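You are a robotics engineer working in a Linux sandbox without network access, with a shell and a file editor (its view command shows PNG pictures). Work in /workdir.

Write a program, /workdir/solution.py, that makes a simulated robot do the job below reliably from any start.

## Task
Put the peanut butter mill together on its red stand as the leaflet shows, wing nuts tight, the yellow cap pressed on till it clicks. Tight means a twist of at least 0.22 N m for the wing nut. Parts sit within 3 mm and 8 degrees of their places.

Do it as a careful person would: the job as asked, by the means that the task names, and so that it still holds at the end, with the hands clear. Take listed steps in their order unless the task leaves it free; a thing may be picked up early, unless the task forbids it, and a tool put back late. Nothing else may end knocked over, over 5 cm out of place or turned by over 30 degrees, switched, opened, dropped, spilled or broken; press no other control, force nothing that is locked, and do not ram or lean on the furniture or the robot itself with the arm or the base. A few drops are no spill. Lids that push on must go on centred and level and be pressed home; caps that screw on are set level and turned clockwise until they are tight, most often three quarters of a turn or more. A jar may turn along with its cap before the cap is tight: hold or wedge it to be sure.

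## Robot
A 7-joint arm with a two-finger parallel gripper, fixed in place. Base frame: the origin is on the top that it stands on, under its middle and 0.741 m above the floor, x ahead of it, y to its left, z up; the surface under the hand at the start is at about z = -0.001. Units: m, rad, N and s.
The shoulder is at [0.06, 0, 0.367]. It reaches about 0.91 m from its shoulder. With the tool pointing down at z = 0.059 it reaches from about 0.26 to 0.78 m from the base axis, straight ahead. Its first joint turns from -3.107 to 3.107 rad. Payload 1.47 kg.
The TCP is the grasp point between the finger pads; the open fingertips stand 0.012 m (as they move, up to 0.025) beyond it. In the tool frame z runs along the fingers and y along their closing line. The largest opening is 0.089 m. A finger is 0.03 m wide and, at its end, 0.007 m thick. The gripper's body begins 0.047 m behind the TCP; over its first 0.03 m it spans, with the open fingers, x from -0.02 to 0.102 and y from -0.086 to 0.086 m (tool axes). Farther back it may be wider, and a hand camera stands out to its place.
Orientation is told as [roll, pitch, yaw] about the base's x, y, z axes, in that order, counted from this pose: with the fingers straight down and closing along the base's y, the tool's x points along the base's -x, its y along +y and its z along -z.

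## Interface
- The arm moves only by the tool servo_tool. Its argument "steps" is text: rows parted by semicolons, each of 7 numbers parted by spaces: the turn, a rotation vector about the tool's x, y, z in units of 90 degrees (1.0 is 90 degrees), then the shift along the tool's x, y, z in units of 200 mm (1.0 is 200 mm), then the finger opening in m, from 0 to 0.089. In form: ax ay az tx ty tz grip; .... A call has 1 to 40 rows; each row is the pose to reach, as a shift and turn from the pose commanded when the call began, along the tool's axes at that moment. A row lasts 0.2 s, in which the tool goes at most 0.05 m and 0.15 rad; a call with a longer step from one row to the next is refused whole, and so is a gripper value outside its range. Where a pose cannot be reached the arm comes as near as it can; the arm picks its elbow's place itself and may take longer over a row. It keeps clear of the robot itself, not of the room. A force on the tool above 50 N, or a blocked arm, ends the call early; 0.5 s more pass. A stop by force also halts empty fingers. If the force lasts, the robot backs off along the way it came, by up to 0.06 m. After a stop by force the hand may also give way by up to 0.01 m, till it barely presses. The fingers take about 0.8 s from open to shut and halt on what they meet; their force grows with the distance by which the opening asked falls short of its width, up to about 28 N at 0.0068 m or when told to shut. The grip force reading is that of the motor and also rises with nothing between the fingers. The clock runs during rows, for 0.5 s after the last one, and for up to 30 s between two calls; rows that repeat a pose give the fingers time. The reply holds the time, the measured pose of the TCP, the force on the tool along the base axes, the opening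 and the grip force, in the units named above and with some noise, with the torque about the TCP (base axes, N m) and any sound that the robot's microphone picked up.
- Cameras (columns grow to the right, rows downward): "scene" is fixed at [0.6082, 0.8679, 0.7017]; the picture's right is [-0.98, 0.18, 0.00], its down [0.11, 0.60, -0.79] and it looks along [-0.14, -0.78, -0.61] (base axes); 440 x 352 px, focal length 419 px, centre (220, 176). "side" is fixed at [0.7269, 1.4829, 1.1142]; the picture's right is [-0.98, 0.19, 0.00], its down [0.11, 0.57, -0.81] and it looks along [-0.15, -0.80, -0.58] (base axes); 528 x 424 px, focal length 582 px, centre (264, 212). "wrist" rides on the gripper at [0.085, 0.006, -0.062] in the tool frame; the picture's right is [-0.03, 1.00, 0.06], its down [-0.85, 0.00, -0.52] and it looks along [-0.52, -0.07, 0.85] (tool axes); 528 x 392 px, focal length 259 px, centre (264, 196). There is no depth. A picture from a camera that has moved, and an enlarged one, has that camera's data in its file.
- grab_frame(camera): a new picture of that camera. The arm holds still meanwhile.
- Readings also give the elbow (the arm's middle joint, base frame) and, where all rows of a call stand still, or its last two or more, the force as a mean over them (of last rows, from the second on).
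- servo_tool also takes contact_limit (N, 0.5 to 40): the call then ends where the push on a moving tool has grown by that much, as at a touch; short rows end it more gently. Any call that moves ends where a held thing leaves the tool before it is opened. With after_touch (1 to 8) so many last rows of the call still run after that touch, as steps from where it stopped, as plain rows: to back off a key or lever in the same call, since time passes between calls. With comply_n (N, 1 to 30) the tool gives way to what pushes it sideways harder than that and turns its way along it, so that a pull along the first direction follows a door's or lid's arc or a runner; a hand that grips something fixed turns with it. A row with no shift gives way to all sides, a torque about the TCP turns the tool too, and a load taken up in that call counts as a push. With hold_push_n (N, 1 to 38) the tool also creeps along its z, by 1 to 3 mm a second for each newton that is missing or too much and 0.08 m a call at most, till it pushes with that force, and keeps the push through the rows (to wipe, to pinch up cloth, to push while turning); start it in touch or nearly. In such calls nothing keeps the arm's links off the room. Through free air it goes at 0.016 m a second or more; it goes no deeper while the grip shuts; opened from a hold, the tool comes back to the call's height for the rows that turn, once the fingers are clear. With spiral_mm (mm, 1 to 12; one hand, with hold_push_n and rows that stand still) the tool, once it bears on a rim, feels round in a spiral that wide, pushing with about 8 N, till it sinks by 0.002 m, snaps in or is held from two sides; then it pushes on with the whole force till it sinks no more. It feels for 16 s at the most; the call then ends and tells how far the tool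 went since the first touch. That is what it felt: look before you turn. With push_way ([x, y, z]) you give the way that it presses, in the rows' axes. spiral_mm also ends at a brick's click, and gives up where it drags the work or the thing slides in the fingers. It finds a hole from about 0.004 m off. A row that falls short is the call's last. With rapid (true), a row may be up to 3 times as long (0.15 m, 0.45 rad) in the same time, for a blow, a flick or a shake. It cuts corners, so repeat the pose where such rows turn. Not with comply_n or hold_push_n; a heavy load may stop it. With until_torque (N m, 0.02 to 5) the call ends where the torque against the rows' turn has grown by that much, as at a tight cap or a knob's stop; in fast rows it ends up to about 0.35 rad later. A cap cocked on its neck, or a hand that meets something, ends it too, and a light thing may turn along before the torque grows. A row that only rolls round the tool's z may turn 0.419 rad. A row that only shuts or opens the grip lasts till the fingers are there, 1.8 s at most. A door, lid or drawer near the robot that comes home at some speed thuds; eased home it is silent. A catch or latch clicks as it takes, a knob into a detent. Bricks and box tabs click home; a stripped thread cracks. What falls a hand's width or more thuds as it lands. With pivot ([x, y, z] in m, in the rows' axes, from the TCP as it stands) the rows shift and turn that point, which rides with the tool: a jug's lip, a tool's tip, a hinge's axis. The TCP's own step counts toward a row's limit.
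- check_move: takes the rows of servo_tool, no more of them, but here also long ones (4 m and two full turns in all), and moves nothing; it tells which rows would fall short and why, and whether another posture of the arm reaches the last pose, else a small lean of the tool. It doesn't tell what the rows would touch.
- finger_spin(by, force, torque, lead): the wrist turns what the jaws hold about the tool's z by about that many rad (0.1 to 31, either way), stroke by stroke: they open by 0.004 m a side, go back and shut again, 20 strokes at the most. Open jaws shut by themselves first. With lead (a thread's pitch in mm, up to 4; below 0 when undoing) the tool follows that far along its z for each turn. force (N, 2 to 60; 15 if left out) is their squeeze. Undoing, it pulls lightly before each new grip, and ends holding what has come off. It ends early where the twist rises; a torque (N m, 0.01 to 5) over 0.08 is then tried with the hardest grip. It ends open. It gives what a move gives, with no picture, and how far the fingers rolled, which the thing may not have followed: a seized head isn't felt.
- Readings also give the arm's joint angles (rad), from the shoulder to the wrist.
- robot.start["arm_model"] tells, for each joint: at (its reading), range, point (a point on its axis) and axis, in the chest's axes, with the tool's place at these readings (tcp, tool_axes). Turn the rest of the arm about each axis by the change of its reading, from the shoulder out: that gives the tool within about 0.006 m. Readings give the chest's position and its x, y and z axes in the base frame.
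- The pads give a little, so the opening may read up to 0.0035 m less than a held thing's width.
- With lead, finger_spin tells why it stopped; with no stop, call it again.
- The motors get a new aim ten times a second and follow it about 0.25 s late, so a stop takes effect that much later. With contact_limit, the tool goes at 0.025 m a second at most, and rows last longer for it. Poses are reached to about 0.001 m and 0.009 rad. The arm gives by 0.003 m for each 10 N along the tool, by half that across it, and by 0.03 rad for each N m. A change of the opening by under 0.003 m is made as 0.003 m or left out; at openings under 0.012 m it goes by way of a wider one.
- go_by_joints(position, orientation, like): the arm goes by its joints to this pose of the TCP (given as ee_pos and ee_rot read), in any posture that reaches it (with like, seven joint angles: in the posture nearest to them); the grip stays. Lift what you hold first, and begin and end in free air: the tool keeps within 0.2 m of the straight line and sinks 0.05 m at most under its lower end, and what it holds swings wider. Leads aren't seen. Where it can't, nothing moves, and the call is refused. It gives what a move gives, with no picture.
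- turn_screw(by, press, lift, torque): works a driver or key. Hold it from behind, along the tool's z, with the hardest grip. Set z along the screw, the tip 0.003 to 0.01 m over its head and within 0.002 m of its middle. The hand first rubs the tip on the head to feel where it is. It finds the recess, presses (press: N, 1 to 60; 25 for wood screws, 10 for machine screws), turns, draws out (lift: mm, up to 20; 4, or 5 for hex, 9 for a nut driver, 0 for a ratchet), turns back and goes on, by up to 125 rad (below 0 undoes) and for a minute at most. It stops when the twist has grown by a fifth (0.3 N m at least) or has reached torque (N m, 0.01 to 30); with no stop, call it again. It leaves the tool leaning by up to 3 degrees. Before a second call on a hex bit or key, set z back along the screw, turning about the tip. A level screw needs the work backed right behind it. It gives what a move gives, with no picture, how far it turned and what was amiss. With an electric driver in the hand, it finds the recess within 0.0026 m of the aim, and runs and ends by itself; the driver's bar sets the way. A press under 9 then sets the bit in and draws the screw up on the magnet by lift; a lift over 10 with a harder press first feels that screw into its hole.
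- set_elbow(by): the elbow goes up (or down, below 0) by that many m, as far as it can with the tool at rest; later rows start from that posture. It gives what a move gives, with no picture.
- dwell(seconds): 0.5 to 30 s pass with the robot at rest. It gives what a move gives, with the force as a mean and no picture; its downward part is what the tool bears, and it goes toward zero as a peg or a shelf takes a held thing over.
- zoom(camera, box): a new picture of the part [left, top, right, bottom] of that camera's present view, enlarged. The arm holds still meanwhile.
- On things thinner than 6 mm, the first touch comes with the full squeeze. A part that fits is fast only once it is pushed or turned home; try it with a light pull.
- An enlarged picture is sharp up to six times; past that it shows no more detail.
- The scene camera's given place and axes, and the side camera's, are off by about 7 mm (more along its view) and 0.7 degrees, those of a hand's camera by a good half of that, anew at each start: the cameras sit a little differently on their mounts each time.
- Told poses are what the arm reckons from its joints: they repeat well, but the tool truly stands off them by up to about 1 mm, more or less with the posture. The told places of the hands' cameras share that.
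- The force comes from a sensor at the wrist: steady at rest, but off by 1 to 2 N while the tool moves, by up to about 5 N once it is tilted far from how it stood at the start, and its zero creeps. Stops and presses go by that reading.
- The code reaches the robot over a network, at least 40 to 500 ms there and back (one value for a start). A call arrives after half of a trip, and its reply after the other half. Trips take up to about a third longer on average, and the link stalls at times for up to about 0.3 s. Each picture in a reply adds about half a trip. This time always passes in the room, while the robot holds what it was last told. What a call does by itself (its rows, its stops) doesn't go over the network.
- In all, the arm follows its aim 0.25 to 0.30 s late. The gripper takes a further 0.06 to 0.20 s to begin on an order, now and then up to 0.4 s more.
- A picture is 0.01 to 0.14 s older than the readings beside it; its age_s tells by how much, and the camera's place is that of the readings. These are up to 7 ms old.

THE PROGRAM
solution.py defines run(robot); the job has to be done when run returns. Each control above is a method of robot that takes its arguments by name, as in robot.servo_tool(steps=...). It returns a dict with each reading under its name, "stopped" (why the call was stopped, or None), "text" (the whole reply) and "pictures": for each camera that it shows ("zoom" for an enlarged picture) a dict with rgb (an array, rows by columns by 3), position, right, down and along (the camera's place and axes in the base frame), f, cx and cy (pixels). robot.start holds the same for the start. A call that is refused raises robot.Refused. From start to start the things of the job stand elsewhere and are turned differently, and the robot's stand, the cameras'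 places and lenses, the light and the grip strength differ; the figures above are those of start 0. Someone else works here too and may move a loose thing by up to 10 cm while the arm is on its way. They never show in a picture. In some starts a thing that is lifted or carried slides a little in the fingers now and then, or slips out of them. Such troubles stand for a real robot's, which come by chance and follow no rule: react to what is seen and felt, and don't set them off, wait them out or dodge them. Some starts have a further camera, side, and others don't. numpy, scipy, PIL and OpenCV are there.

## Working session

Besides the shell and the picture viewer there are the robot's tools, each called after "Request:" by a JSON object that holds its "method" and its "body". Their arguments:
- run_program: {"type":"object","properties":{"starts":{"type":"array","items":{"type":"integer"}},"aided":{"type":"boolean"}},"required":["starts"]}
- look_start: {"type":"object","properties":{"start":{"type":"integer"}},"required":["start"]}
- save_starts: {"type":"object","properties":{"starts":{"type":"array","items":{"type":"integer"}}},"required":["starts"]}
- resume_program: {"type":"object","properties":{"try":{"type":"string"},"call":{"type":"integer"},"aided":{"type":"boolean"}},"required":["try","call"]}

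Start 0 reads:
time_s: 0.0
ee_pos: [0.46, -0.1873, 0.3487]
ee_rot: [0.0, 0.0, -0.002]
ft_force: [0.0, 0.0, 0.0]
moment: [0.0, 0.0, 0.0]
grip_width: 0.0888
grasp_force: 0.1
joint angles: [-0.738, -0.11, 0.288, 2.094, 0.035, 1.154, 2.677]
elbow: [0.0829, -0.001, 0.664]
chest position: [0.0, 0.0002, 0.3669]
chest axes: [[1.0, -0.0003, 0.0], [0.0003, 1.0, 0.0], [0.0, 0.0, 1.0]]
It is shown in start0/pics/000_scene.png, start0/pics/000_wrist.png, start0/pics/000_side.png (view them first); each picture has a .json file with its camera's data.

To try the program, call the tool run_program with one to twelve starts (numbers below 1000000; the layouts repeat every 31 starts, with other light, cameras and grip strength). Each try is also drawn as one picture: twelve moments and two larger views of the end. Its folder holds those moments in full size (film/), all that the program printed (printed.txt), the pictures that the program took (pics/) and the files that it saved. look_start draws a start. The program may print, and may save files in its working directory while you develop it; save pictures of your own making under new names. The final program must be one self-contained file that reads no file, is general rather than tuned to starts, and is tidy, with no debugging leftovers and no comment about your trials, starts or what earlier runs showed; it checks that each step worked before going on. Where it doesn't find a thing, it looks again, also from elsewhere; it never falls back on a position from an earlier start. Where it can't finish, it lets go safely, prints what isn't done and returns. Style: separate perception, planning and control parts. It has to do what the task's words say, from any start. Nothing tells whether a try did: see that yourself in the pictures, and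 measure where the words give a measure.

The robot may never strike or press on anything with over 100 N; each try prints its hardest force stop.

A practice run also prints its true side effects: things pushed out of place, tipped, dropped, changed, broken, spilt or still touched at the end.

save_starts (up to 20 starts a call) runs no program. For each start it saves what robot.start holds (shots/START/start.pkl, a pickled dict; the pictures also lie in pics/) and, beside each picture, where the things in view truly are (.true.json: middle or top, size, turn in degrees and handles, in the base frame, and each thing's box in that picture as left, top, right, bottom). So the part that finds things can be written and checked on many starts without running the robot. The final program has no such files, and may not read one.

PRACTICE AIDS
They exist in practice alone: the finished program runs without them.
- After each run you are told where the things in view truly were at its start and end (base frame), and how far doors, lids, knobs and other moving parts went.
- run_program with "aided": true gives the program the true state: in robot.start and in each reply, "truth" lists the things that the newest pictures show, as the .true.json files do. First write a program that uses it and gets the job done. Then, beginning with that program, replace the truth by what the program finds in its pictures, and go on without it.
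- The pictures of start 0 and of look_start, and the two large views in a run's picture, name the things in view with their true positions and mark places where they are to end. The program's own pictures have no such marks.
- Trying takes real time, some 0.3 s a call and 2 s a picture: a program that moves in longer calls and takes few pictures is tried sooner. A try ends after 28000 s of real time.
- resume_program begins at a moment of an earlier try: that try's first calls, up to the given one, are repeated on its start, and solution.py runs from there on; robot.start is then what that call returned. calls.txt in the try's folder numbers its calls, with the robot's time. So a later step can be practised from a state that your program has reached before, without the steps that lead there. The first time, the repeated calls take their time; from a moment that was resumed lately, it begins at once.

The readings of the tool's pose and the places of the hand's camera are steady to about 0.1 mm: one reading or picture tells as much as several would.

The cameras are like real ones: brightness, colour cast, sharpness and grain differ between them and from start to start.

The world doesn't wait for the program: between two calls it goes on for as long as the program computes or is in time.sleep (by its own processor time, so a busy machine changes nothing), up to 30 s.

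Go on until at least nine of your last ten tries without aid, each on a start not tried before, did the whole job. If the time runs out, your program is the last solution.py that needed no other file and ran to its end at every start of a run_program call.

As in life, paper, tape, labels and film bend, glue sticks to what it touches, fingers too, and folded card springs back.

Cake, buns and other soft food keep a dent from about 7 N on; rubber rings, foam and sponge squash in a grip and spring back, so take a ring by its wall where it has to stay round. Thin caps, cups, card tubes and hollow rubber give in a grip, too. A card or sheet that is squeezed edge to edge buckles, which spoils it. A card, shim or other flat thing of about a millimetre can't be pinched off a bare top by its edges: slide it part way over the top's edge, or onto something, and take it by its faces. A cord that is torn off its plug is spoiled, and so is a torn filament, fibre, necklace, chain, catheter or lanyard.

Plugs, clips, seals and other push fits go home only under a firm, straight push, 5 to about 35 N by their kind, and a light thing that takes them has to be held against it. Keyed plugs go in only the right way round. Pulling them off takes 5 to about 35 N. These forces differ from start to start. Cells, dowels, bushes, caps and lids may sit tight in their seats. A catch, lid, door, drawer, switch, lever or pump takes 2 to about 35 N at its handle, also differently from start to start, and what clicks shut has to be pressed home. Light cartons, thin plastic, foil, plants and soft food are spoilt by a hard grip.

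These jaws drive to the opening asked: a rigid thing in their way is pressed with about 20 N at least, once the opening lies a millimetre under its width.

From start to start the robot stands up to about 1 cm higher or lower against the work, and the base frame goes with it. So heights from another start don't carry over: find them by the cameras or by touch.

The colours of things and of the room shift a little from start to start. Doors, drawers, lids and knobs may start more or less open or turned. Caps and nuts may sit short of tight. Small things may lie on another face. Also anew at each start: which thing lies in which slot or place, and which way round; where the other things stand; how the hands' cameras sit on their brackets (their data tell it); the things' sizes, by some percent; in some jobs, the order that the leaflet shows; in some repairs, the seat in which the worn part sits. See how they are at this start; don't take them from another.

```bash
cd /workdir; ls -laR . | head -50; cat start0/pics/*.json; nproc; free -g; python3 -c "import cv2, numpy, scipy, sys; print(cv2.__version__, numpy.__version__, scipy.__version__, sys.version)"; pip list 2>/dev/null
```

```text
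.:
total 16
drwxr-xr-x  4 agent agent 4096 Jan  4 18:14 .
drwxr-xr-x 22 root  root  4096 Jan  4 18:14 ..
drwxr-xr-x  2 agent agent 4096 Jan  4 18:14 pics
drwxr-xr-x  3 agent agent 4096 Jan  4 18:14 start0

./pics:
total 8
drwxr-xr-x 2 agent agent 4096 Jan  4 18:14 .
drwxr-xr-x 4 agent agent 4096 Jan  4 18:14 ..

./start0:
total 12
drwxr-xr-x 3 agent agent 4096 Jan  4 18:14 .
drwxr-xr-x 4 agent agent 4096 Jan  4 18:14 ..
drwxr-xr-x 2 agent agent 4096 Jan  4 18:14 pics

./start0/pics:
total 932
drwxr-xr-x 2 agent agent   4096 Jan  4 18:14 .
drwxr-xr-x 3 agent agent   4096 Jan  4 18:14 ..
-rw-r--r-- 1 agent agent    198 Jan  1  1970 000_scene.json
-rw-r--r-- 1 agent agent 154213 Jan  1  1970 000_scene.png
-rw-r--r-- 1 agent agent    198 Jan  1  1970 000_side.json
-rw-r--r-- 1 agent agent 380822 Jan  1  1970 000_side.png
-rw-r--r-- 1 agent agent    196 Jan  1  1970 000_wrist.json
-rw-r--r-- 1 agent agent 397168 Jan  1  1970 000_wrist.png
{"position": [0.6082, 0.8679, 0.7017], "right": [-0.9836, 0.1803, 0.0], "down": [0.1104, 0.6022, -0.7906], "along": [-0.1426, -0.7777, -0.6123], "f": 418.8, "cx": 220.0, "cy": 176.0, "age_s": 0.113}{"position": [0.7269, 1.4829, 1.1142], "right": [-0.9821, 0.1886, 0.0], "down": [0.1097, 0.5711, -0.8135], "along": [-0.1534, -0.7989, -0.5815], "f": 582.5, "cx": 264.0, "cy": 212.0, "age_s": 0.123}{"position": [0.3761, -0.1815, 0.4124], "right": [0.0348, 0.9977, -0.059], "down": [0.853, 0.0011, 0.522], "along": [0.5209, -0.0684, -0.851], "f": 258.7, "cx": 264.0, "cy": 196.0, "age_s": 0.121}2
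               total        used        free      shared  buff/cache   available
Mem:               3           0           3           0           0           3
Swap:              0           0           0
4.12.0 2.3.5 1.16.1 3.13.15 (main, Aug  5 2026, 12:25:43) [GCC 15.3.0]
```

View /workdir/start0/pics/000_scene.png

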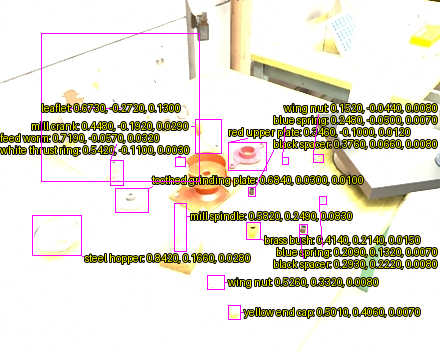

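View /workdir/start0/pics/000_wrist.png

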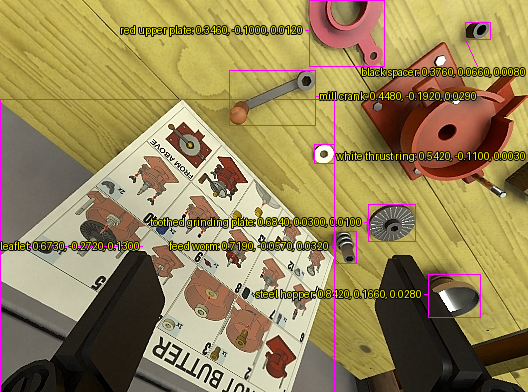

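View /workdir/start0/pics/000_side.png

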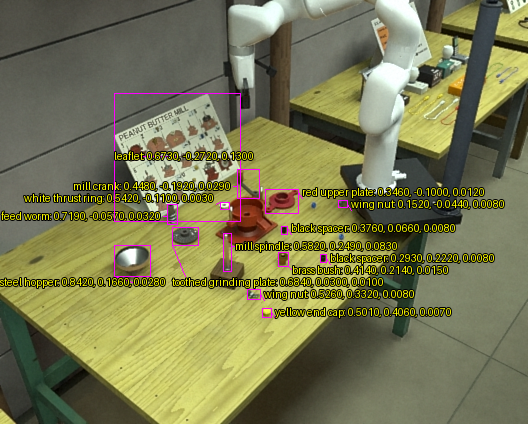

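Request:
{"method": "save_starts", "body": {"starts": [0,1,2,3,4,5,6,7,8,9,10,11,12,13,14,15,16,17,18,19]}}

```text
shots/0: start.pkl, pics/000_scene.true.json, pics/000_wrist.true.json, pics/000_side.true.json
shots/1: start.pkl, pics/000_scene.true.json, pics/000_wrist.true.json, pics/000_side.true.json
shots/2: start.pkl, pics/000_scene.true.json, pics/000_wrist.true.json, pics/000_side.true.json
shots/3: start.pkl, pics/000_scene.true.json, pics/000_wrist.true.json, pics/000_side.true.json
shots/4: start.pkl, pics/000_scene.true.json, pics/000_wrist.true.json, pics/000_side.true.json
shots/5: start.pkl, pics/000_scene.true.json, pics/000_wrist.true.json, pics/000_side.true.json
shots/6: start.pkl, pics/000_scene.true.json, pics/000_wrist.true.json, pics/000_side.true.json
shots/7: start.pkl, pics/000_scene.true.json, pics/000_wrist.true.json, pics/000_side.true.json
shots/8: start.pkl, pics/000_scene.true.json, pics/000_wrist.true.json, pics/000_side.true.json
shots/9: start.pkl, pics/000_scene.true.json, pics/000_wrist.true.json, pics/000_side.true.json
shots/10: start.pkl, pics/000_scene.true.json, pics/000_wrist.true.json, pics/000_side.true.json
shots/11: start.pkl, pics/000_scene.true.json, pics/000_wrist.true.json, pics/000_side.true.json
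shots/12: start.pkl, pics/000_scene.true.json, pics/000_wrist.true.json, pics/000_side.true.json
shots/13: start.pkl, pics/000_scene.true.json, pics/000_wrist.true.json, pics/000_side.true.json
shots/14: start.pkl, pics/000_scene.true.json, pics/000_wrist.true.json, pics/000_side.true.json
shots/15: start.pkl, pics/000_scene.true.json, pics/000_wrist.true.json, pics/000_side.true.json
shots/16: start.pkl, pics/000_scene.true.json, pics/000_wrist.true.json, pics/000_side.true.json
shots/17: start.pkl, pics/000_scene.true.json, pics/000_wrist.true.json, pics/000_side.true.json
shots/18: start.pkl, pics/000_scene.true.json, pics/000_wrist.true.json, pics/000_side.true.json
shots/19: start.pkl, pics/000_scene.true.json, pics/000_wrist.true.json, pics/000_side.true.json
```

```bash
cd /workdir; ls shots/0/pics; python3 -c "
import json,pickle
for c in ['scene','wrist','side']:
    d=json.load(open(f'shots/0/pics/000_{c}.true.json'))
    print(c, type(d))
    for x in (d if isinstance(d,list) else d.items()): print('  ',x)
s=pickle.load(open('shots/0/start.pkl','rb'))
for k,v in s.items():
    if k!='pictures': print(k,v)
print({k:list(v.keys()) for k,v in s['pictures'].items()})
"
```

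```text
000_scene.json
000_scene.png
000_scene.true.json
000_side.json
000_side.png
000_side.true.json
000_wrist.json
000_wrist.png
000_wrist.true.json
scene <class 'dict'>
   ('time_s', 0.0)
   ('things', [{'name': 'brass bush', 'centre': [0.414, 0.214, 0.015], 'size': [0.03, 0.031, 0.03], 'yaw': -131.0, 'tilt': 0, 'foot_top_z': [-0.001, 0.03], 'box': [246, 222, 260, 239]}, {'name': 'white thrust ring', 'centre': [0.542, -0.11, 0.003], 'size': [0.03, 0.031, 0.008], 'yaw': -157.0, 'tilt': 0, 'foot_top_z': [-0.001, 0.007], 'box': [175, 157, 185, 166]}, {'name': 'mill spindle', 'centre': [0.582, 0.249, 0.083], 'size': [0.024, 0.024, 0.157], 'yaw': -179.0, 'tilt': 0, 'foot_top_z': [0.004, 0.161], 'box': [174, 203, 186, 251]}, {'name': 'toothed grinding plate', 'centre': [0.684, 0.03, 0.01], 'size': [0.082, 0.082, 0.021], 'yaw': -133.0, 'tilt': 0, 'foot_top_z': [-0.001, 0.02], 'box': [115, 188, 148, 212]}, {'name': 'feed worm', 'centre': [0.719, -0.057, 0.032], 'size': [0.035, 0.035, 0.065], 'yaw': 64.0, 'tilt': 0, 'foot_top_z': [-0.001, 0.064], 'box': [110, 160, 123, 185]}, {'name': 'red upper plate', 'centre': [0.346, -0.1, 0.012], 'size': [0.165, 0.09, 0.025], 'yaw': -142.0, 'tilt': 0, 'foot_top_z': [-0.001, 0.024], 'box': [228, 142, 266, 170]}, {'name': 'black spacer', 'centre': [0.376, 0.066, 0.008], 'size': [0.018, 0.018, 0.018], 'yaw': -21.0, 'tilt': 0, 'foot_top_z': [-0.001, 0.017], 'box': [248, 187, 255, 196]}, {'name': 'blue spring', 'centre': [0.209, 0.132, 0.007], 'size': [0.016, 0.016, 0.016], 'yaw': -70.0, 'tilt': 0, 'foot_top_z': [-0.001, 0.015], 'box': [319, 196, 326, 204]}, {'name': 'black spacer', 'centre': [0.293, 0.222, 0.008], 'size': [0.018, 0.018, 0.018], 'yaw': 24.0, 'tilt': 0, 'foot_top_z': [-0.001, 0.017], 'box': [299, 224, 307, 234]}, {'name': 'blue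 spring', 'centre': [0.248, -0.05, 0.007], 'size': [0.016, 0.016, 0.016], 'yaw': -171.0, 'tilt': 0, 'foot_top_z': [-0.001, 0.015], 'box': [282, 157, 288, 164]}, {'name': 'steel hopper', 'centre': [0.842, 0.166, 0.028], 'size': [0.098, 0.098, 0.058], 'yaw': -73.0, 'tilt': 0, 'foot_top_z': [-0.001, 0.057], 'box': [32, 215, 81, 255]}, {'name': 'mill crank', 'centre': [0.448, -0.192, 0.029], 'size': [0.126, 0.025, 0.059], 'yaw': -68.0, 'tilt': 0, 'foot_top_z': [-0.001, 0.058], 'box': [195, 119, 221, 153]}, {'name': 'wing nut', 'centre': [0.526, 0.332, 0.008], 'size': [0.037, 0.017, 0.022], 'yaw': -48.0, 'tilt': 90, 'foot_top_z': [-0.001, 0.016], 'box': [207, 275, 224, 289]}, {'name': 'wing nut', 'centre': [0.152, -0.044, 0.008], 'size': [0.037, 0.017, 0.022], 'yaw': -130.0, 'tilt': 90, 'foot_top_z': [-0.001, 0.016], 'box': [313, 154, 323, 162]}, {'name': 'yellow end cap', 'centre': [0.501, 0.406, 0.007], 'size': [0.023, 0.023, 0.016], 'yaw': -36.0, 'tilt': 0, 'foot_top_z': [-0.001, 0.015], 'box': [228, 305, 240, 319]}, {'name': 'leaflet', 'centre': [0.673, -0.272, 0.13], 'size': [0.414, 0.19, 0.262], 'yaw': -141.0, 'tilt': 0, 'foot_top_z': [-0.001, 0.261], 'box': [41, 33, 199, 181]}])
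wrist <class 'dict'>
   ('time_s', 0.0)
   ('things', [{'name': 'brass bush', 'centre': [0.414, 0.214, 0.015], 'size': [0.03, 0.031, 0.03], 'yaw': -131.0, 'tilt': 0, 'foot_top_z': [-0.001, 0.03]}, {'name': 'white thrust ring', 'centre': [0.542, -0.11, 0.003], 'size': [0.03, 0.031, 0.008], 'yaw': -157.0, 'tilt': 0, 'foot_top_z': [-0.001, 0.007], 'box': [314, 144, 334, 163]}, {'name': 'mill spindle', 'centre': [0.582, 0.249, 0.083], 'size': [0.024, 0.024, 0.157], 'yaw': -179.0, 'tilt': 0, 'foot_top_z': [0.004, 0.161]}, {'name': 'toothed grinding plate', 'centre': [0.684, 0.03, 0.01], 'size': [0.082, 0.082, 0.021], 'yaw': -133.0, 'tilt': 0, 'foot_top_z': [-0.001, 0.02], 'box': [368, 204, 415, 241]}, {'name': 'feed worm', 'centre': [0.719, -0.057, 0.032], 'size': [0.035, 0.035, 0.065], 'yaw': 64.0, 'tilt': 0, 'foot_top_z': [-0.001, 0.064], 'box': [335, 231, 356, 263]}, {'name': 'red upper plate', 'centre': [0.346, -0.1, 0.012], 'size': [0.165, 0.09, 0.025], 'yaw': -142.0, 'tilt': 0, 'foot_top_z': [-0.001, 0.024], 'box': [309, 0, 384, 66]}, {'name': 'black spacer', 'centre': [0.376, 0.066, 0.008], 'size': [0.018, 0.018, 0.018], 'yaw': -21.0, 'tilt': 0, 'foot_top_z': [-0.001, 0.017], 'box': [465, 22, 490, 39]}, {'name': 'blue spring', 'centre': [0.209, 0.132, 0.007], 'size': [0.016, 0.016, 0.016], 'yaw': -70.0, 'tilt': 0, 'foot_top_z': [-0.001, 0.015]}, {'name': 'black spacer', 'centre': [0.293, 0.222, 0.008], 'size': [0.018, 0.018, 0.018], 'yaw': 24.0, 'tilt': 0, 'foot_top_z': [-0.001, 0.017]}, {'name': 'blue spring', 'centre': [0.248, -0.05, 0.007], 'size': [0.016, 0.016, 0.016], 'yaw': -171.0, 'tilt': 0, 'foot_top_z': [-0.001, 0.015]}, {'name': 'steel hopper', 'centre': [0.842, 0.166, 0.028], 'size': [0.098, 0.098, 0.058], 'yaw': -73.0, 'tilt': 0, 'foot_top_z': [-0.001, 0.057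], 'box': [428, 274, 480, 317]}, {'name': 'mill crank', 'centre': [0.448, -0.192, 0.029], 'size': [0.126, 0.025, 0.059], 'yaw': -68.0, 'tilt': 0, 'foot_top_z': [-0.001, 0.058], 'box': [229, 70, 315, 125]}, {'name': 'wing nut', 'centre': [0.526, 0.332, 0.008], 'size': [0.037, 0.017, 0.022], 'yaw': -48.0, 'tilt': 90, 'foot_top_z': [-0.001, 0.016]}, {'name': 'wing nut', 'centre': [0.152, -0.044, 0.008], 'size': [0.037, 0.017, 0.022], 'yaw': -130.0, 'tilt': 90, 'foot_top_z': [-0.001, 0.016]}, {'name': 'yellow end cap', 'centre': [0.501, 0.406, 0.007], 'size': [0.023, 0.023, 0.016], 'yaw': -36.0, 'tilt': 0, 'foot_top_z': [-0.001, 0.015]}, {'name': 'leaflet', 'centre': [0.673, -0.272, 0.13], 'size': [0.414, 0.19, 0.262], 'yaw': -141.0, 'tilt': 0, 'foot_top_z': [-0.001, 0.261], 'box': [0, 99, 334, 392]}])
side <class 'dict'>
   ('time_s', 0.0)
   ('things', [{'name': 'brass bush', 'centre': [0.414, 0.214, 0.015], 'size': [0.03, 0.031, 0.03], 'yaw': -131.0, 'tilt': 0, 'foot_top_z': [-0.001, 0.03], 'box': [278, 252, 288, 266]}, {'name': 'white thrust ring', 'centre': [0.542, -0.11, 0.003], 'size': [0.03, 0.031, 0.008], 'yaw': -157.0, 'tilt': 0, 'foot_top_z': [-0.001, 0.007], 'box': [220, 202, 229, 209]}, {'name': 'mill spindle', 'centre': [0.582, 0.249, 0.083], 'size': [0.024, 0.024, 0.157], 'yaw': -179.0, 'tilt': 0, 'foot_top_z': [0.004, 0.161], 'box': [223, 233, 231, 271]}, {'name': 'toothed grinding plate', 'centre': [0.684, 0.03, 0.01], 'size': [0.082, 0.082, 0.021], 'yaw': -133.0, 'tilt': 0, 'foot_top_z': [-0.001, 0.02], 'box': [172, 227, 198, 245]}, {'name': 'feed worm', 'centre': [0.719, -0.057, 0.032], 'size': [0.035, 0.035, 0.065], 'yaw': 64.0, 'tilt': 0, 'foot_top_z': [-0.001, 0.064], 'box': [167, 204, 177, 224]}, {'name': 'red upper plate', 'centre': [0.346, -0.1, 0.012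], 'size': [0.165, 0.09, 0.025], 'yaw': -142.0, 'tilt': 0, 'foot_top_z': [-0.001, 0.024], 'box': [265, 189, 298, 213]}, {'name': 'black spacer', 'centre': [0.376, 0.066, 0.008], 'size': [0.018, 0.018, 0.018], 'yaw': -21.0, 'tilt': 0, 'foot_top_z': [-0.001, 0.017], 'box': [281, 226, 287, 234]}, {'name': 'blue spring', 'centre': [0.209, 0.132, 0.007], 'size': [0.016, 0.016, 0.016], 'yaw': -70.0, 'tilt': 0, 'foot_top_z': [-0.001, 0.015]}, {'name': 'black spacer', 'centre': [0.293, 0.222, 0.008], 'size': [0.018, 0.018, 0.018], 'yaw': 24.0, 'tilt': 0, 'foot_top_z': [-0.001, 0.017], 'box': [320, 254, 326, 262]}, {'name': 'blue spring', 'centre': [0.248, -0.05, 0.007], 'size': [0.016, 0.016, 0.016], 'yaw': -171.0, 'tilt': 0, 'foot_top_z': [-0.001, 0.015]}, {'name': 'steel hopper', 'centre': [0.842, 0.166, 0.028], 'size': [0.098, 0.098, 0.058], 'yaw': -73.0, 'tilt': 0, 'foot_top_z': [-0.001, 0.057], 'box': [114, 245, 150, 276]}, {'name': 'mill crank', 'centre': [0.448, -0.192, 0.029], 'size': [0.126, 0.025, 0.059], 'yaw': -68.0, 'tilt': 0, 'foot_top_z': [-0.001, 0.058], 'box': [237, 169, 259, 198]}, {'name': 'wing nut', 'centre': [0.526, 0.332, 0.008], 'size': [0.037, 0.017, 0.022], 'yaw': -48.0, 'tilt': 90, 'foot_top_z': [-0.001, 0.016], 'box': [247, 289, 260, 299]}, {'name': 'wing nut', 'centre': [0.152, -0.044, 0.008], 'size': [0.037, 0.017, 0.022], 'yaw': -130.0, 'tilt': 90, 'foot_top_z': [-0.001, 0.016], 'box': [338, 200, 347, 207]}, {'name': 'yellow end cap', 'centre': [0.501, 0.406, 0.007], 'size': [0.023, 0.023, 0.016], 'yaw': -36.0, 'tilt': 0, 'foot_top_z': [-0.001, 0.015], 'box': [262, 308, 271, 317]}, {'name': 'leaflet', 'centre': [0.673, -0.272, 0.13], 'size': [0.414, 0.19, 0.262], 'yaw': -141.0, 'tilt': 0, 'foot_top_z': [-0.001, 0.261], 'box': [114, 93, 240, 221]}])
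stopped None
text time_s: 0.0
ee_pos: [0.46, -0.1873, 0.3487]
ee_rot: [0.0, 0.0, -0.002]
ft_force: [0.0, 0.0, 0.0]
moment: [0.0, 0.0, 0.0]
grip_width: 0.0888
grasp_force: 0.1
joint angles: [-0.738, -0.11, 0.288, 2.094, 0.035, 1.154, 2.677]
elbow: [0.0829, -0.001, 0.664]
chest position: [0.0, 0.0002, 0.3669]
chest axes: [[1.0, -0.0003, 0.0], [0.0003, 1.0, 0.0], [0.0, 0.0, 1.0]]
time_s 0.0
ee_pos [0.46, -0.1873, 0.3487]
ee_rot [0.0, 0.0, -0.002]
ft_force [0.0, 0.0, 0.0]
moment [0.0, 0.0, 0.0]
grip_width 0.0888
grasp_force 0.1
joint angles [-0.738, -0.11, 0.288, 2.094, 0.035, 1.154, 2.677]
elbow [0.0829, -0.001, 0.664]
chest position [0.0, 0.0002, 0.3669]
chest axes [[1.0, -0.0003, 0.0], [0.0003, 1.0, 0.0], [0.0, 0.0, 1.0]]
arm_model {'at': [-0.7388, -0.10996, 0.28868, 2.0944, 0.03456, 1.15296, 2.67664], 'range': [[-3.05433, 3.05433], [-2.02458, 2.05949], [-3.05433, 3.05433], [-0.05236, 3.15905], [-3.05433, 3.05433], [-1.65806, 3.10669], [-3.05433, 3.05433]], 'point': [[0.06, 0.0, 0.0], [0.06, 0.0, 0.0], [0.0362, 0.0217, 0.2913], [0.0833, -0.001, 0.2968], [0.3923, -0.1532, 0.2286], [0.3923, -0.1532, 0.2286], [0.4602, -0.1873, 0.1316]], 'axis': [[0.0, 0.0, 1.0], [0.6734, 0.7393, 0.0], [-0.0812, 0.0739, 0.994], [0.4363, 0.8993, -0.0313], [0.8167, -0.4103, -0.4057], [0.449, 0.8935, 0.0003], [0.0001, 0.0003, -1.0]], 'slides': [False, False, False, False, False, False, False], 'tcp': [0.4602, -0.1873, -0.0182], 'tool_axes': [[-1.0, 0.0007, -0.0001], [0.0007, 1.0, 0.0003], [0.0001, 0.0003, -1.0]]}
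{'scene': ['position', 'right', 'down', 'along', 'f', 'cx', 'cy', 'age_s', 'rgb'], 'wrist': ['position', 'right', 'down', 'along', 'f', 'cx', 'cy', 'age_s', 'rgb'], 'side': ['position', 'right', 'down', 'along', 'f', 'cx', 'cy', 'age_s', 'rgb']}
```

Request:
{"method": "save_starts", "body": {"starts": [20,21,22,23,24,25,26,27,28,29,30,31,32,33,34,35,36,37,38,39]}}

```text
shots/20: start.pkl, pics/000_scene.true.json, pics/000_wrist.true.json, pics/000_side.true.json
shots/21: start.pkl, pics/000_scene.true.json, pics/000_wrist.true.json, pics/000_side.true.json
shots/22: start.pkl, pics/000_scene.true.json, pics/000_wrist.true.json, pics/000_side.true.json
shots/23: start.pkl, pics/000_scene.true.json, pics/000_wrist.true.json, pics/000_side.true.json
shots/24: start.pkl, pics/000_scene.true.json, pics/000_wrist.true.json, pics/000_side.true.json
shots/25: start.pkl, pics/000_scene.true.json, pics/000_wrist.true.json, pics/000_side.true.json
shots/26: start.pkl, pics/000_scene.true.json, pics/000_wrist.true.json, pics/000_side.true.json
shots/27: start.pkl, pics/000_scene.true.json, pics/000_wrist.true.json, pics/000_side.true.json
shots/28: start.pkl, pics/000_scene.true.json, pics/000_wrist.true.json, pics/000_side.true.json
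shots/29: start.pkl, pics/000_scene.true.json, pics/000_wrist.true.json, pics/000_side.true.json
shots/30: start.pkl, pics/000_scene.true.json, pics/000_wrist.true.json, pics/000_side.true.json
shots/31: start.pkl, pics/000_scene.true.json, pics/000_wrist.true.json, pics/000_side.true.json
shots/32: start.pkl, pics/000_scene.true.json, pics/000_wrist.true.json, pics/000_side.true.json
shots/33: start.pkl, pics/000_scene.true.json, pics/000_wrist.true.json, pics/000_side.true.json
shots/34: start.pkl, pics/000_scene.true.json, pics/000_wrist.true.json, pics/000_side.true.json
shots/35: start.pkl, pics/000_scene.true.json, pics/000_wrist.true.json, pics/000_side.true.json
shots/36: start.pkl, pics/000_scene.true.json, pics/000_wrist.true.json, pics/000_side.true.json
shots/37: start.pkl, pics/000_scene.true.json, pics/000_wrist.true.json, pics/000_side.true.json
shots/38: start.pkl, pics/000_scene.true.json, pics/000_wrist.true.json, pics/000_side.true.json
shots/39: start.pkl, pics/000_scene.true.json, pics/000_wrist.true.json, pics/000_side.true.json
```

```bash
cd /workdir; mkdir -p dev v; cat > dev/summ.py <<'E'
import json,pickle,glob,numpy as np, collections
D=collections.defaultdict(list)
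for s in range(40):
    try: d=json.load(open(f'shots/{s}/pics/000_wrist.true.json'))
    except: continue
    st=pickle.load(open(f'shots/{s}/start.pkl','rb'))
    print(s,st['ee_pos'],st['ee_rot'],list(st['pictures']),st['pictures']['wrist']['f'],st['pictures']['scene']['position'],len(d['things']), [k for k in d if k not in('things','time_s')])
    for t in d['things']: D[t['name']].append((s,t))
for n,l in D.items():
    print(n,len(l))
    c=np.array([t['centre'] for s,t in l]); sz=np.array([t['size'] for s,t in l])
    r=np.hypot(c[:,0]-.06,c[:,1])
    print('  c',c.min(0),c.max(0),'r',r.min().round(3),r.max().round(3),' size',sz.min(0),sz.max(0),'tilts',collections.Counter(t['tilt'] for s,t in l))
E
python3 dev/summ.py
```

```text
0 [0.46, -0.1873, 0.3487] [0.0, 0.0, -0.002] ['scene', 'wrist', 'side'] 258.7 [0.6082 0.8679 0.7017] 16 []
1 [0.4761, 0.0794, 0.3793] [0.004, 0.0, 0.0] ['scene', 'wrist', 'side'] 220.8 [0.7701 0.7746 0.9286] 15 []
2 [0.109, -0.4981, 0.3494] [0.0, 0.0, -0.002] ['scene', 'wrist', 'side'] 215.5 [ 1.0718 -0.1558  0.8667] 16 []
3 [0.4588, 0.2366, 0.3141] [0.0, 0.0, 0.0] ['scene', 'wrist', 'side'] 230.8 [1.0368 0.6179 1.1198] 15 []
4 [0.2847, 0.2639, 0.3073] [0.0, 0.0, 0.0] ['scene', 'wrist', 'side'] 230.0 [0.6412 0.7201 0.9114] 15 []
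5 [0.3738, 0.1169, 0.372] [0.0, 0.0, 0.0] ['scene', 'wrist', 'side'] 265.9 [0.4178 0.8146 0.7878] 16 []
6 [0.3929, -0.2242, 0.3881] [0.0, 0.0, 0.0] ['scene', 'wrist', 'side'] 222.6 [0.7659 0.7735 0.7857] 15 []
7 [0.3898, -0.0377, 0.3671] [0.0, 0.0, 0.0] ['scene', 'wrist', 'side'] 213.9 [1.0343 0.2997 0.7742] 15 []
8 [0.4174, -0.2005, 0.3467] [0.0, 0.0, 0.0] ['scene', 'wrist', 'side'] 260.0 [0.5774 0.7389 0.8769] 16 []
9 [0.4381, -0.0227, 0.3905] [-0.002, -0.002, -0.002] ['scene', 'wrist', 'side'] 260.5 [0.4576 0.8398 0.6862] 16 []
10 [0.3108, 0.3616, 0.3067] [0.0, 0.0, -0.002] ['scene', 'wrist', 'side'] 229.0 [0.5536 0.9563 0.7895] 15 []
11 [0.4415, 0.0585, 0.3639] [0.0, 0.0, 0.0] ['scene', 'wrist', 'side'] 232.3 [0.4803 0.7317 0.9653] 16 []
12 [0.4488, -0.1158, 0.3747] [0.002, -0.002, 0.0] ['scene', 'wrist', 'side'] 227.7 [0.5668 0.7286 0.7809] 16 []
13 [0.4576, 0.0418, 0.3179] [0.0, 0.0, 0.0] ['scene', 'wrist', 'side'] 264.5 [ 1.1312 -0.0885  0.8266] 16 []
14 [0.3665, 0.3884, 0.3787] [0.0, -0.002, 0.002] ['scene', 'wrist', 'side'] 248.4 [0.4104 1.0627 0.6667] 16 []
15 [0.4018, 0.351, 0.3747] [-0.002, 0.0, -0.002] ['scene', 'wrist', 'side'] 245.9 [0.3966 0.9911 0.7389] 15 []
16 [0.429, -0.1417, 0.3148] [0.0, 0.0, 0.0] ['scene', 'wrist', 'side'] 244.0 [0.6322 0.8243 0.7842] 16 []
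17 [0.5296, 0.0048, 0.3675] [0.0, 0.0, 0.0] ['scene', 'wrist', 'side'] 258.3 [0.3455 0.9677 0.8312] 16 []
18 [0.4237, 0.0823, 0.3522] [-0.002, 0.0, -0.002] ['scene', 'wrist', 'side'] 212.6 [0.6523 0.8125 0.9172] 16 []
19 [0.428, 0.0297, 0.3129] [0.0, 0.0, 0.0] ['scene', 'wrist', 'side'] 217.6 [ 0.9759 -0.4546  0.907 ] 16 []
20 [0.3108, -0.3475, 0.3241] [0.0, 0.0, 0.0] ['scene', 'wrist', 'side'] 215.7 [1.2758 0.3475 1.0094] 16 []
21 [0.4408, 0.246, 0.3561] [0.0, -0.002, 0.0] ['scene', 'wrist', 'side'] 240.3 [0.9013 1.0458 1.0557] 16 []
22 [0.1912, 0.3314, 0.2957] [0.0, 0.0, 0.0] ['scene', 'wrist', 'side'] 253.6 [0.9507 1.0864 0.9633] 14 []
23 [0.2324, 0.2924, 0.3224] [0.0, 0.0, -0.001] ['scene', 'wrist', 'side'] 252.5 [-0.0221  0.9764  0.7591] 16 []
24 [0.4496, 0.1126, 0.3053] [0.002, -0.002, 0.0] ['scene', 'wrist', 'side'] 225.9 [0.4736 0.9252 0.7672] 16 []
25 [0.3775, -0.2654, 0.3236] [0.0, 0.002, 0.0] ['scene', 'wrist', 'side'] 213.0 [-0.5146 -0.8184  0.8227] 16 []
26 [0.2634, 0.4062, 0.3346] [0.0, 0.0, 0.0] ['scene', 'wrist', 'side'] 212.9 [0.4645 0.9091 0.8357] 15 []
27 [0.4834, 0.2225, 0.3572] [0.0, -0.002, 0.0] ['scene', 'wrist', 'side'] 225.5 [0.6434 1.0727 1.0909] 16 []
28 [0.3177, 0.42, 0.3597] [0.0, 0.0, 0.0] ['scene', 'wrist', 'side'] 215.3 [0.6987 0.846  0.802 ] 16 []
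29 [0.3667, 0.1396, 0.3794] [-0.002, 0.0, 0.0] ['scene', 'wrist', 'side'] 217.9 [0.9045 0.7856 0.6286] 15 []
30 [0.4897, -0.0016, 0.2929] [0.0, 0.0, 0.0] ['scene', 'wrist', 'side'] 267.0 [0.521  0.7261 0.8185] 16 []
31 [0.2969, 0.4413, 0.3716] [-0.002, -0.004, 0.002] ['scene', 'wrist', 'side'] 238.1 [0.6791 0.8933 0.6332] 15 []
32 [0.4599, 0.2715, 0.3118] [0.0, 0.0, 0.0] ['scene', 'wrist', 'side'] 216.9 [0.8462 0.9697 0.6634] 16 []
33 [0.4381, -0.1499, 0.3808] [-0.002, 0.0, 0.002] ['scene', 'wrist', 'side'] 220.6 [ 0.9302 -0.0711  0.978 ] 16 []
34 [0.4196, 0.2781, 0.3202] [0.0, 0.0, 0.0] ['scene', 'wrist', 'side'] 251.2 [0.9795 1.005  0.796 ] 15 []
35 [0.1883, 0.4143, 0.3874] [0.0, 0.0, 0.0] ['scene', 'wrist', 'side'] 237.5 [0.5246 0.8915 0.781 ] 15 []
36 [0.2462, 0.2646, 0.3471] [0.0, 0.003, -0.007] ['scene', 'wrist', 'side'] 217.6 [0.6284 0.8551 0.7047] 15 []
37 [0.4245, -0.1851, 0.3127] [0.0, -0.001, -0.002] ['scene', 'wrist', 'side'] 212.9 [0.8132 0.8104 0.7117] 16 []
38 [0.3151, -0.2117, 0.3481] [-0.002, 0.002, 0.0] ['scene', 'wrist', 'side'] 237.8 [0.9157 0.3263 0.8656] 15 []
39 [0.2392, 0.357, 0.3916] [-0.002, 0.0, -0.002] ['scene', 'wrist', 'side'] 213.7 [0.6438 0.9959 1.1089] 15 []
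brass bush 40
  c [ 0.12  -0.273  0.005] [0.785 0.654 0.015] r 0.222 0.772  size [0.028 0.03  0.029] [0.03  0.032 0.031] tilts Counter({0: 40})
white thrust ring 40
  c [ 0.167 -0.478 -0.006] [0.816 0.44  0.004] r 0.133 0.786  size [0.028 0.03  0.007] [0.03  0.032 0.008] tilts Counter({0: 40})
mill spindle 40
  c [ 0.233 -0.307  0.072] [0.713 0.464 0.083] r 0.262 0.738  size [0.022 0.022 0.148] [0.024 0.024 0.16 ] tilts Counter({0: 40})
toothed grinding plate 40
  c [ 0.134 -0.487  0.   ] [0.86  0.523 0.01 ] r 0.279 0.823  size [0.078 0.078 0.019] [0.084 0.084 0.021] tilts Counter({0: 40})
feed worm 40
  c [ 0.232 -0.405  0.022] [0.847 0.585 0.032] r 0.239 0.838  size [0.033 0.033 0.061] [0.036 0.036 0.066] tilts Counter({0: 40})
red upper plate 40
  c [-0.043 -0.376  0.003] [0.74  0.311 0.012] r 0.168 0.748  size [0.156 0.085 0.024] [0.168 0.092 0.025] tilts Counter({0: 40})
black spacer 80
  c [ 0.136 -0.43  -0.001] [0.796 0.472 0.009] r 0.135 0.75  size [0.017 0.017 0.017] [0.018 0.018 0.018] tilts Counter({0: 80})
blue spring 73
  c [ 0.109 -0.384 -0.002] [0.777 0.577 0.008] r 0.097 0.755  size [0.015 0.015 0.015] [0.016 0.016 0.016] tilts Counter({0: 73})
steel hopper 40
  c [ 0.295 -0.506  0.019] [0.842 0.605 0.029] r 0.299 0.837  size [0.093 0.093 0.055] [0.1   0.1   0.059] tilts Counter({0: 40})
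mill crank 40
  c [ 0.178 -0.46   0.019] [0.767 0.382 0.029] r 0.127 0.72  size [0.119 0.023 0.056] [0.128 0.025 0.06 ] tilts Counter({0: 40})
wing nut 80
  c [ 0.096 -0.414 -0.001] [0.826 0.526 0.008] r 0.102 0.779  size [0.035 0.016 0.02 ] [0.038 0.017 0.022] tilts Counter({90: 80})
yellow end cap 40
  c [-0.014 -0.229 -0.002] [0.717 0.482 0.008] r 0.165 0.696  size [0.021 0.021 0.015] [0.023 0.023 0.016] tilts Counter({0: 40})
leaflet 10
  c [ 0.246 -0.662  0.117] [ 0.732 -0.058  0.139] r 0.573 0.688  size [0.391 0.18  0.247] [0.452 0.207 0.285] tilts Counter({0: 10})
spindle block 20
  c [ 0.233 -0.307  0.01 ] [0.652 0.464 0.02 ] r 0.262 0.684  size [0.07  0.07  0.038] [0.075 0.075 0.041] tilts Counter({0: 20})
```

```bash
cd /workdir; cat > dev/mont.py <<'E'
import sys,cv2,numpy as np
def mont(files,out,cols=3,w=None,labels=None):
    ims=[cv2.imread(f) if isinstance(f,str) else f for f in files]
    if w: ims=[cv2.resize(i,(w,int(i.shape[0]*w/i.shape[1])),interpolation=cv2.INTER_AREA if w<i.shape[1] else cv2.INTER_CUBIC) for i in ims]
    H=max(i.shape[0] for i in ims);W=max(i.shape[1] for i in ims)
    rows=(len(ims)+cols-1)//cols
    M=np.zeros((rows*H,cols*W,3),np.uint8)
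    for k,i in enumerate(ims):
        M[k//cols*H:k//cols*H+i.shape[0],k%cols*W:k%cols*W+i.shape[1]]=i
        lab=labels[k] if labels else (files[k].split('/')[-1] if isinstance(files[k],str) else str(k))
        cv2.putText(M,str(lab),(k%cols*W+3,k//cols*H+14),0,.5,(0,0,0),3);cv2.putText(M,str(lab),(k%cols*W+3,k//cols*H+14),0,.5,(0,255,255),1)
    cv2.imwrite(out,M)
if __name__=='__main__':
    mont(sys.argv[4:],sys.argv[1],int(sys.argv[2]),int(sys.argv[3]) or None)
E
python3 - <<'E'
import sys; sys.path.insert(0,'dev')
from mont import mont
mont([f'shots/{s}/pics/000_side.png' for s in range(12)],'v/a.png',4,None,list(range(12)))
mont([f'shots/{s}/pics/000_wrist.png' for s in range(12)],'v/b.png',4,None,list(range(12)))
mont([f'shots/{s}/pics/000_scene.png' for s in range(12)],'v/c.png',4,None,list(range(12)))
E
```

```text
(no output)
```

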